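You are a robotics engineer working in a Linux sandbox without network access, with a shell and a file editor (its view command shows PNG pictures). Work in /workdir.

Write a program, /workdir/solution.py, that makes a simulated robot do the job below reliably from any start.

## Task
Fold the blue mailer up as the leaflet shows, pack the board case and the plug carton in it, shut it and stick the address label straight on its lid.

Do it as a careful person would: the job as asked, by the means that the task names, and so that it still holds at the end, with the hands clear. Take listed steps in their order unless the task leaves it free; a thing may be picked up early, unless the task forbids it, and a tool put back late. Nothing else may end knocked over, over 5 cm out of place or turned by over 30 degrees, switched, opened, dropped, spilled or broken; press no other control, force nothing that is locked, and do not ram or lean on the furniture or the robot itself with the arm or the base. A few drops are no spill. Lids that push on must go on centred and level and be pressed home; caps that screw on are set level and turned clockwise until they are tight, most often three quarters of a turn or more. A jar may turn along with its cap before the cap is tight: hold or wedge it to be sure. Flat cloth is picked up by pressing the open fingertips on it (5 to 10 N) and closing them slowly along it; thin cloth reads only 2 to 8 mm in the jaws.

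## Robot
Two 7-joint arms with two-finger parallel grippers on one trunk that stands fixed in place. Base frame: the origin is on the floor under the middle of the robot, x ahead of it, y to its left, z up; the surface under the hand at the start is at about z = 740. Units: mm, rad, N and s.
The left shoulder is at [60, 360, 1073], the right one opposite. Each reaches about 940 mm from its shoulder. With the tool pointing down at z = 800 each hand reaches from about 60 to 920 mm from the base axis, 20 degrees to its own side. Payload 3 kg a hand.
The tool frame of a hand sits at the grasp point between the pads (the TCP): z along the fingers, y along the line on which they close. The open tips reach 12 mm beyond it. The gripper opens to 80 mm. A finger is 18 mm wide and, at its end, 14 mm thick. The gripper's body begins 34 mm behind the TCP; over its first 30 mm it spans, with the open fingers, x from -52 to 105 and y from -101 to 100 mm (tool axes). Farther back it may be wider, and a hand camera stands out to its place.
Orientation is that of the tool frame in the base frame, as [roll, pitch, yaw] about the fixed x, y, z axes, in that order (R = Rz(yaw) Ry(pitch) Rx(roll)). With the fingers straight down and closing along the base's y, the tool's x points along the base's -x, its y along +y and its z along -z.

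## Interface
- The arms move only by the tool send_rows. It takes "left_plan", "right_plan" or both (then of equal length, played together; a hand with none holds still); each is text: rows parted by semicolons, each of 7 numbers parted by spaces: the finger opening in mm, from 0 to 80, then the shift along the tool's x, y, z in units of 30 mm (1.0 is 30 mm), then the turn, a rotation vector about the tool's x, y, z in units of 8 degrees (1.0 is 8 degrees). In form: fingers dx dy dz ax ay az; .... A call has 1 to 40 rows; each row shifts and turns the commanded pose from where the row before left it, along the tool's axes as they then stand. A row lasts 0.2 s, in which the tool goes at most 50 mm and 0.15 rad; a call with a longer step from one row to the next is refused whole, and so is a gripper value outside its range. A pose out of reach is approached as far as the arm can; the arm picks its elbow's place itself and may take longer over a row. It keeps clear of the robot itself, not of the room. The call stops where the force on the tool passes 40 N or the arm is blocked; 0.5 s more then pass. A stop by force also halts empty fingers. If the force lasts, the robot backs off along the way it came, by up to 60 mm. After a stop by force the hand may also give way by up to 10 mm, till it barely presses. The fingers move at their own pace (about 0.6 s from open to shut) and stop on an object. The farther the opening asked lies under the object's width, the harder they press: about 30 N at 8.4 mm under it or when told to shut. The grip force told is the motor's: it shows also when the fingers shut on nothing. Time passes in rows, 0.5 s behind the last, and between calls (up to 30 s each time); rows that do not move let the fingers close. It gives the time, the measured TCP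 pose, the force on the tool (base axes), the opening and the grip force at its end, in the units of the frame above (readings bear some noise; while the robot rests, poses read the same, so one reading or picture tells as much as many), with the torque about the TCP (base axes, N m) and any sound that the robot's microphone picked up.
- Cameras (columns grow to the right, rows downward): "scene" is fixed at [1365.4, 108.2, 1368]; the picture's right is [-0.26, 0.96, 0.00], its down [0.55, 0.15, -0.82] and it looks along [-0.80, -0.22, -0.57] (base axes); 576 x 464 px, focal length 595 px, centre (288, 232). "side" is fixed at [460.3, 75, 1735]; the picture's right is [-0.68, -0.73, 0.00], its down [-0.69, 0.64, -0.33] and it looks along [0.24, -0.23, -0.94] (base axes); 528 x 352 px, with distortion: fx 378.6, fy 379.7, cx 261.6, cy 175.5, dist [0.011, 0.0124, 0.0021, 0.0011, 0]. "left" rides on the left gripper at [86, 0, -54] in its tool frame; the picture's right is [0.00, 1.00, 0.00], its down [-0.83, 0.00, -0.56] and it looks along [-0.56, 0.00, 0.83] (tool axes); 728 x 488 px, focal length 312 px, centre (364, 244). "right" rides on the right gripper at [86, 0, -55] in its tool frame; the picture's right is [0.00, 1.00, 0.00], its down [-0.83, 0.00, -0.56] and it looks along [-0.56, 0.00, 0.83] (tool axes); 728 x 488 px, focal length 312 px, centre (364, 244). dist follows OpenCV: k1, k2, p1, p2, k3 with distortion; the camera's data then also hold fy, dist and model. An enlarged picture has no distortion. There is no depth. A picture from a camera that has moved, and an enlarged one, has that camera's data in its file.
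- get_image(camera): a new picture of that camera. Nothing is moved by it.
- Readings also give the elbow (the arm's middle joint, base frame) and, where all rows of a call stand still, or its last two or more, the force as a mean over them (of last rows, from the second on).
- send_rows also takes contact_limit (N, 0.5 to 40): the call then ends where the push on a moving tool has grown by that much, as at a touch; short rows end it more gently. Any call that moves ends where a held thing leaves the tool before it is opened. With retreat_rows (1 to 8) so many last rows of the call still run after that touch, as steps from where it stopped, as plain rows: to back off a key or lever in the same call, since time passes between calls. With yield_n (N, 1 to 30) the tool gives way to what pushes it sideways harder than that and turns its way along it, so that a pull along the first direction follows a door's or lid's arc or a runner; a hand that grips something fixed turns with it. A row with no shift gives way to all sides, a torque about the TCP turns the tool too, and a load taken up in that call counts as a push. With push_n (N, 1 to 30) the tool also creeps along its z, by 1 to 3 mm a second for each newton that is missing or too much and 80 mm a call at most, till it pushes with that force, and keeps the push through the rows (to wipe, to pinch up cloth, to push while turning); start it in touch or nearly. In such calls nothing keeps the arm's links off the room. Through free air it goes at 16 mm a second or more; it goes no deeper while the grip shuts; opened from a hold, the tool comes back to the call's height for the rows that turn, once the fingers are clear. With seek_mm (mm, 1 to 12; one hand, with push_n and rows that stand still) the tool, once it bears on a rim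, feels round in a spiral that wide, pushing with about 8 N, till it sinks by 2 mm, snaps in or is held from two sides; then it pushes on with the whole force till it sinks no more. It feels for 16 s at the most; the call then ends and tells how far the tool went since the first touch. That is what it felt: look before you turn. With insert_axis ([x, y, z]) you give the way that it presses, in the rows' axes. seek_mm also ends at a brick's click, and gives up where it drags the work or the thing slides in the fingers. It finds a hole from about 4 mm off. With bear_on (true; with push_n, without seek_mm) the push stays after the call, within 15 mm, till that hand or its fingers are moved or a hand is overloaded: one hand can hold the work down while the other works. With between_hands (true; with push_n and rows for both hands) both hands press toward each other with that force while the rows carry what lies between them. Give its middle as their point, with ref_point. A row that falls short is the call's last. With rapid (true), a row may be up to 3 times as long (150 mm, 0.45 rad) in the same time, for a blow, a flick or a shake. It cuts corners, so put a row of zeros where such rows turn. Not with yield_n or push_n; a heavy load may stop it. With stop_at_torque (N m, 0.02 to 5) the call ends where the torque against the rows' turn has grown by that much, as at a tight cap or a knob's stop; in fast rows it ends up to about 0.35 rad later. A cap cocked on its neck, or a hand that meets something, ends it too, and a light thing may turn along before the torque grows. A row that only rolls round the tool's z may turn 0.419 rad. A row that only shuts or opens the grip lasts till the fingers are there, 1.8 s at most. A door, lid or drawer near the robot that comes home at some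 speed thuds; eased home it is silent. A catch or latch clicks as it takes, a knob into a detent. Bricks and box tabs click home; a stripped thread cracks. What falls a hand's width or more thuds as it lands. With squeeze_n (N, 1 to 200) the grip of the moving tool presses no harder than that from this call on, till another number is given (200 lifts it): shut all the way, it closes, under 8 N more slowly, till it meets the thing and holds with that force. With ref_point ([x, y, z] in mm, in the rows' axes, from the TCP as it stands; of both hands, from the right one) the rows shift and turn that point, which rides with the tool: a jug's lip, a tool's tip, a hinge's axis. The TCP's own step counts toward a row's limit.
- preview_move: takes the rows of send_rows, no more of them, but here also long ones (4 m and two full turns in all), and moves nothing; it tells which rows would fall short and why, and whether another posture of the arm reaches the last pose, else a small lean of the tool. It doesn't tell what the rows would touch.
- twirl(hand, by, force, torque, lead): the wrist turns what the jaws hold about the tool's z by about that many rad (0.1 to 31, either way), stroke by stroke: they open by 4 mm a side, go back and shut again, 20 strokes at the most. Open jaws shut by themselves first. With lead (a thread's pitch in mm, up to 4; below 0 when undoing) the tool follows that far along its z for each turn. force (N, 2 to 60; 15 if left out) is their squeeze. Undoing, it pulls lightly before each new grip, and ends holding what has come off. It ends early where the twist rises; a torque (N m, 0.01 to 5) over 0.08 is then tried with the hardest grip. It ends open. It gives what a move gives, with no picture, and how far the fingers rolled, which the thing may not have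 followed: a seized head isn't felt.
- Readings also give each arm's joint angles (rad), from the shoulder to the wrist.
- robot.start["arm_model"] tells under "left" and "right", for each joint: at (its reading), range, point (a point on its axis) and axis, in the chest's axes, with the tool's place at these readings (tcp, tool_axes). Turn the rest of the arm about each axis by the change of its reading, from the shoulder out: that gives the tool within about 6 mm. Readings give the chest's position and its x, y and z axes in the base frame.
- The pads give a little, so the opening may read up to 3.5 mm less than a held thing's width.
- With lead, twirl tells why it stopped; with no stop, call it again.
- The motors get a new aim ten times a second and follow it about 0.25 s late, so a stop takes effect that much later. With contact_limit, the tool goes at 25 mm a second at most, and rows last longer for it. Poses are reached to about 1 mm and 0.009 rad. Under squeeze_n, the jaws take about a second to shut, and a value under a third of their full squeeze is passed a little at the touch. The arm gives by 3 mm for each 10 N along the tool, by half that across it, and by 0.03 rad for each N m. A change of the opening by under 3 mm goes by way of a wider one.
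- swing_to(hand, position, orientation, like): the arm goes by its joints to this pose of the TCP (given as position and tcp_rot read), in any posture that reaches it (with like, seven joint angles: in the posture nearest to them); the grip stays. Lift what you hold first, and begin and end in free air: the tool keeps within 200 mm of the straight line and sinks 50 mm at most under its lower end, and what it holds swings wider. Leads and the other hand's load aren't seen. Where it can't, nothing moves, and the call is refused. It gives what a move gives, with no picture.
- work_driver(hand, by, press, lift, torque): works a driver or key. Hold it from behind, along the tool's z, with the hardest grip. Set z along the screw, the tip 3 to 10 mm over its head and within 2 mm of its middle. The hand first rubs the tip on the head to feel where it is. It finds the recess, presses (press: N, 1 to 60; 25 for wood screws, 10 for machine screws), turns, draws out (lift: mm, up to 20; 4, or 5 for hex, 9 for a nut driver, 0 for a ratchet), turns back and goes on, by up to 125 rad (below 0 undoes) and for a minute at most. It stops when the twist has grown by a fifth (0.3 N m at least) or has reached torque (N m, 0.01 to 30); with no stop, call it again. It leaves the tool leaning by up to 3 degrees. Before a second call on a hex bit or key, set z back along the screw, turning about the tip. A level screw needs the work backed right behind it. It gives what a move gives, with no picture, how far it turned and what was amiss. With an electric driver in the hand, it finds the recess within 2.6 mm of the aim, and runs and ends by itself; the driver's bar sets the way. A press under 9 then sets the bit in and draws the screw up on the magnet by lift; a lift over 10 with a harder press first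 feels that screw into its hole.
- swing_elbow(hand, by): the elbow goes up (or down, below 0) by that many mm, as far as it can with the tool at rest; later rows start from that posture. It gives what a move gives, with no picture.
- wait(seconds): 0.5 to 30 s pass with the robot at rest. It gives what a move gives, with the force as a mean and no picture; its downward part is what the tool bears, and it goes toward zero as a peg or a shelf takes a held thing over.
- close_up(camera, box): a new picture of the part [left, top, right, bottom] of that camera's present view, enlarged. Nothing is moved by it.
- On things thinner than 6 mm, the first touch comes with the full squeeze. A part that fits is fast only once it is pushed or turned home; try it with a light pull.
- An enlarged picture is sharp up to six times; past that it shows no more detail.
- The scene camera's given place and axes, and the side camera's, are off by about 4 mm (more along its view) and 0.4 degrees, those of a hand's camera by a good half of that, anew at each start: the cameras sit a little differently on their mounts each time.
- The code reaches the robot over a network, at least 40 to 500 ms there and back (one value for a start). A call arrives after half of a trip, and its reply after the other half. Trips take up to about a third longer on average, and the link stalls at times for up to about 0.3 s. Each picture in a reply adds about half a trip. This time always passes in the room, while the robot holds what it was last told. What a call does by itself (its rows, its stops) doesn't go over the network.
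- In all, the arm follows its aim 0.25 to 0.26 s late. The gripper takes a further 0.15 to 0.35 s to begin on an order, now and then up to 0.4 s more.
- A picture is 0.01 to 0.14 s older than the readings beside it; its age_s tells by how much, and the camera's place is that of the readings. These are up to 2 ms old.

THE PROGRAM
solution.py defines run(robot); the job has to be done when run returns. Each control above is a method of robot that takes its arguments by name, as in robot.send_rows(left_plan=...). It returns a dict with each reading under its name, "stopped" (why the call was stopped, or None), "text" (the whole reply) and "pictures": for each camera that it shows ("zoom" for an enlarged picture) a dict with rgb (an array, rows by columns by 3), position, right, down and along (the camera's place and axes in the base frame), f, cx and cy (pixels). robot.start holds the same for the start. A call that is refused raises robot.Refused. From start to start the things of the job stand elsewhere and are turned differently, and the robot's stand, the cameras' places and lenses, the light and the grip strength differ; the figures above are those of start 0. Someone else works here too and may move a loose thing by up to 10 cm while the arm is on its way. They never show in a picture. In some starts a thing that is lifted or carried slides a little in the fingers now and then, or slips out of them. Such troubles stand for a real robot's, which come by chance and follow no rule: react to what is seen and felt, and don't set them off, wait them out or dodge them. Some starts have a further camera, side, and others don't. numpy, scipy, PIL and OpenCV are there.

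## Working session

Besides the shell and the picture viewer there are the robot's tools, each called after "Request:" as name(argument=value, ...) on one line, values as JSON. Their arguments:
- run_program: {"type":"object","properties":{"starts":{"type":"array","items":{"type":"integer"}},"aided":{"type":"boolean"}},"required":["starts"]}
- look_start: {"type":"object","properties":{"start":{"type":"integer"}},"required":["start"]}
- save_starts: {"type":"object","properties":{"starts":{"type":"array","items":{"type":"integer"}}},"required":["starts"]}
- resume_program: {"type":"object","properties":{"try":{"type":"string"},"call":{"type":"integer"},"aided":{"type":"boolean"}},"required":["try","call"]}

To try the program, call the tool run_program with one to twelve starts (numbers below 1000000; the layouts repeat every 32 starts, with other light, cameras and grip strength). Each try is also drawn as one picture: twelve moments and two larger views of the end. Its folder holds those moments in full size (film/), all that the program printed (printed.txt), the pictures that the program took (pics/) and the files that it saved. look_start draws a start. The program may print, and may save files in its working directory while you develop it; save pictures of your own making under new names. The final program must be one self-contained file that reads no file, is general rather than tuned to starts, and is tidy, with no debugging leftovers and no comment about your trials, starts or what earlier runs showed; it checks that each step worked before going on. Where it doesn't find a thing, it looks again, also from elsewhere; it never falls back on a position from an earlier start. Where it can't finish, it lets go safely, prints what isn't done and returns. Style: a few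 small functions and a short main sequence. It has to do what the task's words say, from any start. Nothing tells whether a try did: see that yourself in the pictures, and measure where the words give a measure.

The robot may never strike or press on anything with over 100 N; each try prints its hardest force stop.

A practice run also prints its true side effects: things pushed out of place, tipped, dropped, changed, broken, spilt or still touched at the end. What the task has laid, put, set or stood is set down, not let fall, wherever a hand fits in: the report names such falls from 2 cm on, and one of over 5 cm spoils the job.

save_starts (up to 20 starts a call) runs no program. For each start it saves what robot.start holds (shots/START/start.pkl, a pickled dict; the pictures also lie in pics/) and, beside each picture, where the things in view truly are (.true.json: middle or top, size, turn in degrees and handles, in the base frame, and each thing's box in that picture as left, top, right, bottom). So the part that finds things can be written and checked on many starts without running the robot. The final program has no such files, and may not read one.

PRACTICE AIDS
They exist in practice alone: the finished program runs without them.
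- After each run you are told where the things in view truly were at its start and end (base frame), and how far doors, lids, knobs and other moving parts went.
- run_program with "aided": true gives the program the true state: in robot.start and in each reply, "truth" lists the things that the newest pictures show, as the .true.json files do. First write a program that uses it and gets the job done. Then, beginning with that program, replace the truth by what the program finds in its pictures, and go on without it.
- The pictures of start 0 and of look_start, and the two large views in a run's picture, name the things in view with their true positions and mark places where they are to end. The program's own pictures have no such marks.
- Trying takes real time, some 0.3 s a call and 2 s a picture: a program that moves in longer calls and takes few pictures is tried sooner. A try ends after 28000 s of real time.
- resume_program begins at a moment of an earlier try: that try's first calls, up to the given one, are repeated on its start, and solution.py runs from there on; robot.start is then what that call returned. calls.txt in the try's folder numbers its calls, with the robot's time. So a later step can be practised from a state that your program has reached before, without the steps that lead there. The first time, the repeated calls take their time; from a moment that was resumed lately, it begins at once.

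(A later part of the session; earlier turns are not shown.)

View /workdir/dev/a.png

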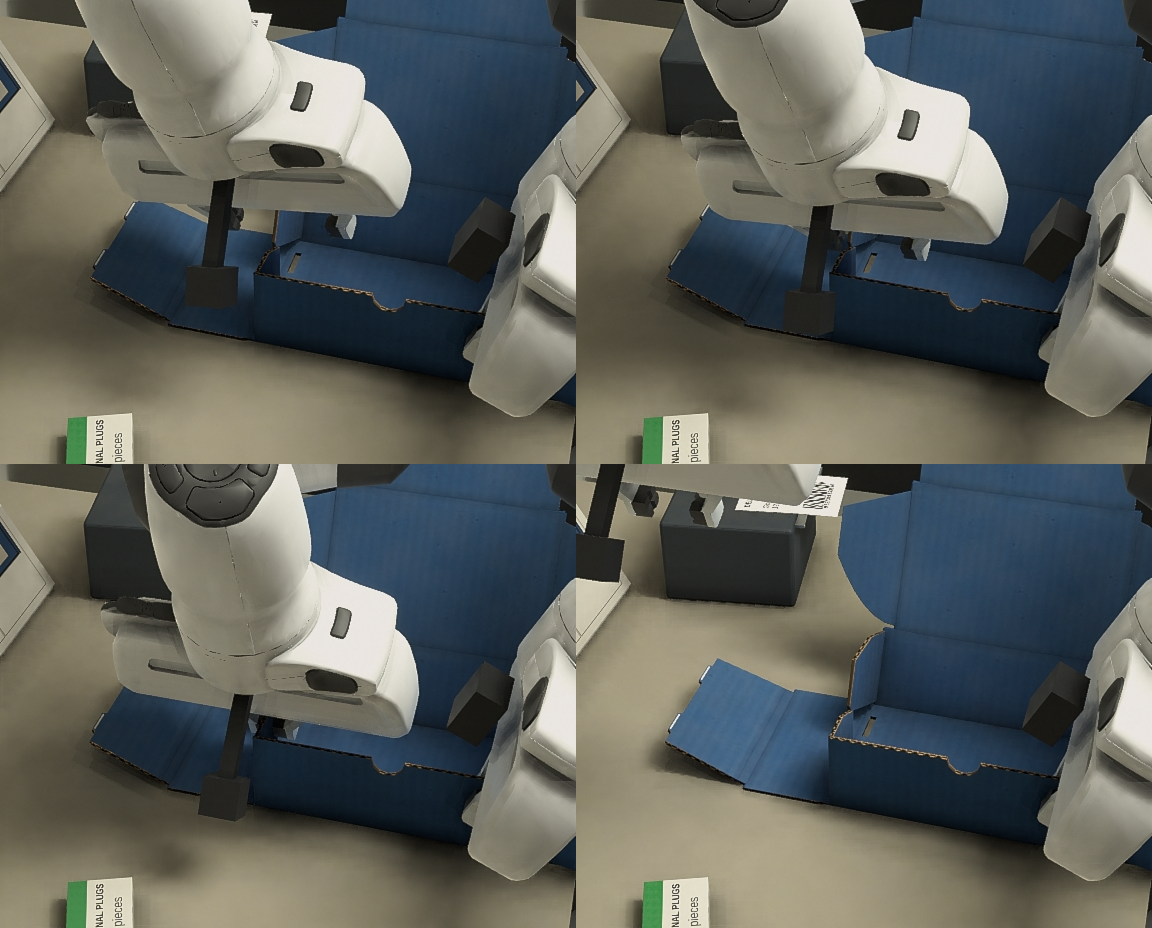

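```bash
cd /workdir && cat mk lg && cat dev/core.py
```

```text
#!/bin/bash
cd /workdir; cat dev/core.py dev/job.py dev/dbg.py dev/$1.py > solution.py; python3 -m py_compile solution.py
#!/bin/bash
cat $(ls -d /workdir/runs/* | tail -1)/log.txt | sed 's/the force on the tool changed by as much.*/touch/; s/stops so far.*//' | cut -c1-${1:-200}
import numpy as np
from scipy.spatial.transform import Rotation

HANDS = ('left', 'right')
SHOULDER = {'left': np.array([60., 360, 1073]), 'right': np.array([60., -360, 1073])}
TIP = 12.0          # the fingertips reach this far beyond the TCP
FINGER = 14.0       # thickness of a finger
GIVE = np.array([.4, .4, .28])      # mm that an arm gives for each newton


def vec(*a):
    return np.array(a, float)


def sin(a):
    return np.sin(np.radians(a))


def cos(a):
    return np.cos(np.radians(a))


def rot(axis, a):
    return Rotation.from_euler(axis, a, degrees=True).as_matrix()


def tool(heading, lean=0, side=0):
    """Fingers down, camera toward heading; the top leans toward the camera and to its right."""
    return rot('z', heading) @ rot('y', lean) @ rot('x', side) @ np.diag([1., -1, -1])


def split(hand, p, R):
    """Heading (in the wrist's range, so that it can be interpolated) and tilt of a tool pose."""
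    axis = np.cross([0, 0, 1], -R[:, 2])
    tilt = axis / (np.linalg.norm(axis) + 1e-12) * np.arctan2(np.linalg.norm(axis), -R[2, 2])
    x = Rotation.from_rotvec(-tilt).apply(R[:, 0])
    back = SHOULDER[hand] - (p - 220 * R[:, 2])
    low = np.degrees(np.arctan2(back[1], back[0])) % 360 - (225 if hand == 'left' else 135)
    return (np.degrees(np.arctan2(x[1], x[0])) - low) % 360 + low, tilt


class Frame:
    """A frame on the table. With side -1 its x is mirrored, so that one routine serves both ends of the box."""

    def __init__(self, origin, yaw, side=1):
        self.o, self.yaw, self.side = vec(*origin), yaw, side
        self.R = rot('z', yaw) * vec(side, 1, 1)

    def mirrored(self, side):
        return Frame(self.o, self.yaw, side)

    def tool_out(self, R):
        return self.R @ R * vec(1, self.side, 1)

    def tool_into(self, R):
        return self.R.T @ R * vec(1, self.side, 1)

    def out(self, p):
        return self.o + np.asarray(p, float) @ self.R.T

    def into(self, p):
        return (np.asarray(p, float) - self.o) @ self.R


class Arms:
    """Both arms. A pose is (point midway between the fingertips, orientation, opening) in self.frame."""

    def __init__(self, robot):
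        self.robot = robot
        self.frame = Frame((0, 0, 0), 0)
        self.now = robot.start if 'left_position' in robot.start else robot.wait(seconds=0.5)
        self.aim = {h: (*self.measured(h), self.now[h + '_grip_width']) for h in HANDS}

    def measured(self, hand):
        R = Rotation.from_euler('xyz', self.now[hand + '_tcp_rot']).as_matrix()
        return vec(*self.now[hand + '_position']) + TIP * R[:, 2], R

    def tip(self, hand):
        return self.frame.into(self.measured(hand)[0])

    def goal(self, hand):
        return self.frame.into(self.aim[hand][0])

    def facing(self, hand):
        return self.frame.tool_into(self.aim[hand][1])

    def force(self, hand):
        return vec(*self.now[hand + '_wrist_force']) @ self.frame.R

    def width(self, hand):
        return self.now[hand + '_grip_width']

    def steps(self, hand, way, step, turn):
        p0, R0, g0 = self.aim[hand]
        out = []
        for p, R, g in ((*w, None, None, None)[:3] for w in way):
            p = p0 if p is None else self.frame.out(p)
            R = R0 if R is None else self.frame.tool_out(R)
            g = g0 if g is None else g
            (h0, t0), (h1, t1) = split(hand, p0, R0), split(hand, p, R)
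            swing = abs(h1 - h0) + np.degrees(np.linalg.norm(t1 - t0))
            n = int(max(np.linalg.norm(p - p0) / step, swing / turn)) + 1
            for k in np.arange(1, n + 1) / n:
                Q = Rotation.from_rotvec(t0 + k * (t1 - t0)).as_matrix() @ tool(h0 + k * (h1 - h0))
                out.append((p0 + k * (p - p0), Q, g))
            p0, R0, g0 = p, R, g
        return out

    def plan(self, hand, poses):
        rows = []
        for (p0, R0, _), (p, R, g) in zip([self.aim[hand]] + poses, poses):
            shift = R0.T @ (p - TIP * R[:, 2] - p0 + TIP * R0[:, 2]) / 30
            turn = Rotation.from_matrix(R0.T @ R).as_rotvec(degrees=True) / 8
            rows.append(' '.join(f'{x:.5f}' for x in (np.clip(g, 0, 80), *shift, *turn)))
        return ';'.join(rows)

    def move(self, ways, step=40, turn=8, **options):
        """Takes each hand through its list of poses; returns why it was stopped, or None."""
        poses = {h: self.steps(h, way, step, turn) for h, way in ways.items()}
        n = max(map(len, poses.values()))
        for i in range(0, n, 40):
            part = {h: (p + p[-1:] * n)[i:min(n, i + 40)] for h, p in poses.items()}
            self.now = self.robot.send_rows(**{h + '_plan': self.plan(h, p) for h, p in part.items()}, **options)
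            self.aim.update({h: p[-1] for h, p in part.items()})
            if self.now['stopped']:
                self.aim = {h: (*self.measured(h), self.aim[h][2]) for h in HANDS}
                return self.now['stopped']
            for h in part:
                if h + ' hand out of reach' in self.now['text']:
                    self.aim[h] = (*self.measured(h), self.aim[h][2])
        return None

    def go(self, hand, *way, **options):
        return self.move({hand: way}, **options)

    def bear(self, hand, force, axes=(1, 1, 1), tries=4, tolerance=2.0):
        """Shifts the hand's aim until it feels that force along the given axes."""
        for _ in range(tries):
            excess = (self.force(hand) - force) * axes
            if np.linalg.norm(excess) < tolerance:
                return True
            self.go(hand, (self.goal(hand) + excess * GIVE,), (), ())
        return False
```

```bash
cd /workdir && cat dev/job.py && cat dev/dbg.py && cat dev/e2.py && cat dev/e3.py
```

```text
HINGE_X, HINGE_Y, HINGE_Z = 93.3, 56.3, 1.5
UP = vec(0, 0, 1)
STILL = ((),) * 3


def stand(arms, hand):
    """Lowers the fingertips until they just touch the table."""
    arms.go(hand, ((*arms.goal(hand)[:2], 0.5),), *STILL, step=3)
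    arms.bear(hand, 3 * UP, axes=UP, tolerance=1.6, tries=6)
    arms.go(hand, (arms.goal(hand) + (arms.force(hand)[2] - .5) * GIVE * UP,))


def press(arms, hand, height, force):
    arms.go(hand, ((*arms.goal(hand)[:2], height - force * GIVE[2]),), *STILL, step=4)
    arms.bear(hand, force * UP, tolerance=3)


def nudge(arms, hand, out, push):
    """Creeps inward until an edge pushes back, apart from the drag of the table under the fingertips."""
    for _ in range(10):
        f = arms.force(hand)
        missing = push + np.clip(f[2], 0, 4) - f @ out
        if missing < 1:
            return True
        arms.go(hand, (arms.goal(hand) - .5 * missing * out + max(0, f[2] - 1.5) * GIVE * UP,), (), ())
    return False


def lift_edge(arms, hand, out, radius, push, angle, lean=0.0):
    """Raises a flat panel by rubbing its edge upward. The hand stands on the table 5 mm outside the edge.
    The first stroke only leaves the edge standing clear of the table; the second takes it higher up the finger."""
    foot, R = arms.goal(hand), arms.facing(hand)

    def arc(rest, a, slack=0.0):
        tip = Rotation.from_rotvec(np.cross(UP, out) * lean * max(0, a - 15), degrees=True).as_matrix()
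        turn = radius * ((cos(a) - cos(rest)) * out + (sin(a) - sin(rest)) * UP)
        return corner + turn + FINGER * tip @ out + slack * out, tip @ R
    for rest, top in ((0, 29), (4, angle)):
        arms.go(hand, (foot - 6 * out,), *STILL, step=3)
        nudge(arms, hand, out, push)
        corner = arms.goal(hand) - FINGER * out
        arms.go(hand, *[arc(rest, a) for a in np.linspace(rest, top, int(top / 4))], step=12)
        if not rest:
            arms.go(hand, *[arc(0, 29 - 3 * k, k) for k in range(1, 8)], (foot + 3 * UP + 3 * out, R), (foot,), step=12)


def crease_back(arms, holder, worker):
    arms.move({worker: [((55, 134, 60), tool(180, 0, 2), 0), ((55, 134, 8),), *STILL],
               holder: [((-20, -74, 60), tool(-90, 22), 60), ((-20, -74, 12),), *STILL]})
    stand(arms, worker)
    press(arms, holder, 5.5, 14)
    lift_edge(arms, worker, vec(0, 1, 0), 170.8, 5, 84, lean=.4)
    arms.go(worker, ((55, 60, 150),), ((55, 140, 120),), ((58, 150, 60), tool(180, 0, 2)))
    arms.go(holder, ((-20, -80, 30),), ((0, -80, 100), tool(-90, 14)), ((0, 8, 100),), ((0, 8, 12),), step=15)


def raise_front(arms, holder, worker):
    def behind(a, r=46):
        R = tool(180, 0, 35)
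        return vec(62, HINGE_Y + r * cos(a), HINGE_Z + r * sin(a)) + FINGER * vec(0, cos(35), -sin(35)), R
    arms.go(worker, ((60, 134, 8),), *STILL)
    stand(arms, worker)
    press(arms, holder, 4.5, 16)
    lift_edge(arms, worker, vec(0, 1, 0), 58.2, 9, 96, lean=.4)
    arms.go(worker, behind(80), behind(60, 55), behind(40, 62), step=8)
    arms.go(holder, ((0, 8, 12),), ((0, -32, 12), tool(-90, 9)), *STILL, step=10)
    press(arms, holder, 4, 14)
    arms.go(worker, *[behind(a) for a in np.linspace(55, 154, 20)], *STILL, step=6)
    arms.robot.wait(seconds=28)
    arms.go(worker, *[behind(a) for a in range(140, 59, -10)], ((60, 125, 90),))
    arms.go(holder, ((0, -28, 30), tool(-90)), ((0, -28, 200),), ((0, -200, 260),))


def pinch_front(arms, hand, x, force=0):
    R = tool(180, 26)
    arms.go(hand, ((x - 25, 62, 100), R, 44), ((x, 60, 34),), *STILL)
    arms.go(hand, ((x, HINGE_Y, 34), R, 0), *STILL)
    arms.bear(hand, force * UP, axes=UP)


def raise_back(arms, holder, worker):
    """The holder presses on a side panel while the worker swings the lid, and with it the back wall, forward."""
    def behind(a):
        lean = np.interp(a, (40, 90), (0, 42))
        R = tool(-90, lean)
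        r = np.interp(a, (40, 90, 125), (219, 194, 80))
        touch = vec(-20, -HINGE_Y - r * cos(a), HINGE_Z + r * sin(a))
        return touch + 10 * R[:, 0] + np.interp(a, (40, 90), (26, 0)) * R[:, 2], R
    arms.move({holder: [((-196, 40, 150), tool(190, -3, 19), 0), ((-196, 18, 16),), *STILL],
               worker: [((-20, -262, 200), tool(-90), 0), ((-20, -266, 76),)]})
    press(arms, holder, 8, 18)
    arms.go(worker, *[behind(a) for a in np.linspace(28, 90, 12)], step=20)
    arms.go(worker, *[behind(a) for a in np.linspace(92, 125, 8)], step=20)
    arms.go(worker, *[behind(a) for a in range(130, 152, 3)], *STILL)
    arms.robot.wait(seconds=28)
    arms.go(worker, *[behind(a) for a in np.linspace(145, 110, 6)], ((-20, -140, 150),), ((-20, -200, 270), tool(-90)), step=25)
    arms.go(holder, ((-196, 24, 60),), ((-170, 70, 120), tool(180)))


def slide(arms, hand, target):
    """Slides the box, held by its front wall, to the target frame."""
    p, R = arms.goal(hand), arms.facing(hand)
    start, way = arms.frame, []
    for k in np.linspace(0, 1, 10):
        f = Frame(start.o + k * (target.o - start.o), start.yaw + k * (target.yaw - start.yaw))
        way.append((target.into(f.out(p)), target.R.T @ f.R @ R))
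    arms.frame = target
    arms.go(hand, *way, *STILL, step=15, turn=5)


def fold_ears(arms, hand):
    back = [((119, -45, 34), tool(6, 36, -6), 78), ((115, -13, 35), tool(25, 31, 5), 68),
            ((102, -2, 35), tool(41, 26, 14), 59), ((83, 2, 32), tool(57, 22, 21), 52),
            ((60, -2, 31), tool(73, 23, 23), 48), ((44, -11, 31), tool(84, 24, 24), 48),
            ((31, -25, 30), tool(94, 25, 25), 48)]
    arms.go(hand, ((175, -25, 140), *back[0][1:]), ((162, -40, 50),), *STILL)
    arms.go(hand, back[0], *STILL, step=10)
    for b in back[1:]: arms.go(hand, b, (), (), step=8, turn=5)
    arms.robot.wait(seconds=4)
    arms.go(hand, *back[-2:2:-1], ((105, 0, 45),), ((135, 10, 110),), ((165, 85, 90), tool(90, 20), 80), step=15)

    def front(a):
        return vec(90 + 47 + 36 * cos(a), HINGE_Y - 36 * sin(a), 30),
    arms.go(hand, front(-60), *STILL)
    arms.go(hand, *[front(a) for a in range(-40, 121, 10)], *STILL, step=5)
    arms.robot.wait(seconds=4)
    arms.go(hand, *[front(a) for a in range(110, 20, -15)], ((175, 30, 90),))


def raise_side(arms, holder, worker):
    """The holder tips the box, so that the worker gets a finger under the side panel's edge and swings it up."""
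    def corner(x, z, side, lean=0, g=0):
        R = tool(90, lean, side)
        return vec(x, 0, z) + (FINGER + g / 2) * R[:, 1], R, g
    p, R = arms.goal(holder), arms.facing(holder)
    pivot, tip = vec(-110, 0, 0), rot('y', -9)
    arms.move({holder: [(pivot + tip @ (arms.tip(holder) - pivot), tip @ R)]}, turn=3)
    arms.move({worker: [corner(222, 110, 22), corner(220, 28, 22), *STILL]})
    arms.go(worker, corner(204, 28, 22), *STILL, step=5)
    snap(arms, size=200, at=(130, 0, 50))
    arms.move({holder: [(p, R)], worker: [corner(195, 28, 22)]}, step=3, turn=3)
    arms.go(worker, corner(184, 46, 24), corner(171, 60, 26), corner(158, 70, 26), *STILL, step=6)
    arms.go(worker, corner(136, 80, 26), corner(115, 85, 25), corner(93, 88, 22), *STILL, step=6)
    arms.go(worker, corner(72, 95, 18, 10, 35), corner(52, 88, 15, 15, 70), *STILL, step=5)
    arms.go(worker, corner(42, 76, 14, 20, 70), corner(36, 66, 12, 23, 70), *STILL, step=5)


def lock_side(arms, hand):
    snap(arms, size=200, at=(80, 0, 50))
    arms.go(hand, ((84, 2, 46), tool(90, 23, 8)), *STILL, step=4)
    arms.go(hand, ((73, 4, 47), None, 48), *STILL, step=4)
    snap(arms, size=200, at=(80, 0, 50))
    arms.go(hand, ((72, 6, 30), tool(90, 23)), *STILL, step=4)
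    for g in (38, 28, 18, 0):
        arms.go(hand, ((96 - max(g, 11) / 2, 6, 30), None, g), *STILL)
    snap(arms, size=200, at=(80, 0, 50))
    arms.go(hand, (None, None, 30), *STILL, ((90, 30, 100),), ((200, 30, 200),))

# ---------------------------------------------------------------- development only
import sys, time, pickle, json
np.set_printoptions(precision=1,suppress=True,linewidth=200)
LOG=open('log.txt','w')
def log(*a): print(*a,file=LOG,flush=True)
SHORT={'front wall':'F','back wall':'B','lid':'L','tuck flap':'T','left lid wing':'wl','right lid wing':'wr','left back ear':'ebl','right back ear':'ebr','left front ear':'efl','right front ear':'efr','left outer wall':'Ol','right outer wall':'Or','left wall top':'Tl','right wall top':'Tr','left inner wall':'Il','right inner wall':'Ir'}
TRUE={}
class Spy:
    def __init__(s,robot):
        s.robot=robot; s.start=robot.start; s.Refused=robot.Refused; s.n=0; s.arms=None; s.last={}; s.eat(robot.start)
    def eat(s,r):
        for t in r.get('truth') or []: TRUE[SHORT.get(t['name'].replace('blue mailer ',''),t['name'])]=t
    def truth(s,full=False):
        o=[]
        for n,t in sorted(TRUE.items()):
            if n in SHORT.values():
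                v=f"{t['now']:.0f}".replace('-0','0')
                if (full and v!='0') or abs(float(v)-float(s.last.get(n,0)))>1: o.append(f'{n}={v}'); s.last[n]=v
            elif n in('blue mailer','board case','plug carton','address label'):
                v=f"{[int(x) for x in t['centre']]}/{(t['yaw']+360)%360-180:.0f}/{t['tilt']}".replace(' ','')
                if v!=s.last.get(n): o.append(n.split()[1][0].upper()+v); s.last[n]=v
        return ' '.join(o)
    def __getattr__(s,name):
        def call(**k):
            f=sys._getframe(1); tags=[]
            while f and f.f_code.co_name!='run' and len(tags)<9:
                if f.f_code.co_name not in('move','go','<lambda>','<listcomp>','<dictcomp>'): tags.append(f.f_code.co_name)
                f=f.f_back
            r=getattr(s.robot,name)(**k); s.n+=1; s.eat(r); a=s.arms
            t=f"#{s.n} {'<'.join(tags[:2])} "
            if name=='send_rows' and a:
                a.now=r; t+=f"t{r['time']:.0f} "
                for h in HANDS:
                    if h+'_plan' in k: t+=f"{h[0].upper()}{a.tip(h)} g{a.width(h):.0f} f{a.force(h)} "
                    elif np.linalg.norm(a.force(h))>2.5: t+=f"f{h[0]}{np.round(a.force(h)).astype(int)} "
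                extra=[l for l in r['text'].split('\n') if not l.startswith(('time','left_','right_','chest','left joints','right joints')) and l!=r['stopped']]
                t=' '.join(t.split()).replace('[ ','[')+' '+s.truth()+' '+(r['stopped'] or '')+' '+' | '.join(extra)[:200]
            else: t+=name+' '+str(k.get('camera',''))+' '+s.truth()
            log(t); return r
        return call
def begin(robot):
    spy=Spy(robot); a=Arms(spy); spy.arms=a
    if 'blue mailer' not in TRUE: spy.get_image(camera='scene')
    if 'blue mailer' in TRUE: a.frame=true_frame()
    return a
def true_frame():
    t=TRUE['blue mailer']; return Frame((*t['centre'][:2],740),(t['yaw']+360)%360-180)
def ang(k): return TRUE[k]['now']
def snap(a,cam='scene',size=200,at=(0,0,40)):
    """enlarged picture around a point of the box frame"""
    if cam in HANDS: return a.robot.get_image(camera=cam)
    c=CAMS.get(cam) or a.robot.get_image(camera=cam)['pictures'][cam]; CAMS[cam]=c
    d=a.frame.out(at)-c['position']; z=d@c['along']; u=c['cx']+c['f']*(d@c['right'])/z; v=c['cy']+c['f']*(d@c['down'])/z; w=size*c['f']/z
    H,W=c['rgb'].shape[:2]
    return a.robot.close_up(camera=cam,box=[int(max(0,u-w)),int(max(0,v-.8*w)),int(min(W,u+w)),int(min(H,v+.8*w))])
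CAMS={}
def run(robot):
    a=begin(robot); a.frame=Frame((618.7,-42.3,740),8.6)
    a.robot.get_image(camera='side')
    crease_back(a,'right','left')
    raise_front(a,'right','left')
    a.frame=true_frame()
    raise_back(a,'left','right')
    a.frame=true_frame()
    pinch_front(a,'left',-60)
    slide(a,'left',Frame((565,5,740),a.frame.yaw-20))
    slide(a,'left',Frame((570,5,740),-90))
    slide(a,'left',Frame((645,8,740),-90))
    a.bear('left',8*UP)
    a.robot.get_image(camera='side'); a.frame=true_frame()
    fold_ears(a,'right')
    log(a.robot.truth(True))
    a.robot.get_image(camera='side'); a.frame=true_frame()
    raise_side(a,'left','right')
    lock_side(a,'right')
    log(a.robot.truth(True))
    snap(a,size=200,at=(80,0,50))
def run(robot):
    arms=a=begin(robot); a.frame=Frame((620,-42,740),8.6); holder,worker='left','right'
    def behind(a,r=72):
        R = tool(-90, 42)
        return vec(-20, -HINGE_Y - r * cos(a), HINGE_Z + r * sin(a)) + 10 * R[:, 0], R
    for top,dwell in((146,.5),(146,25),(146,.5),(154,.5),(160,.5),(166,.5)):
        arms.go(worker, behind(130,78),behind(140),*[behind(x) for x in np.linspace(142,top,4)],*STILL)
        log('B',ang('B'),a.force(worker))
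        r=a.robot.wait(seconds=dwell); log('B',ang('B'),r['right_wrist_force'])
        arms.go(worker, behind(135),behind(120),behind(100),behind(80,80),behind(70,80),*STILL,step=15)
        log('REST',top,dwell,a.robot.truth(True))
        arms.go(worker, behind(100),behind(120),step=15)
```

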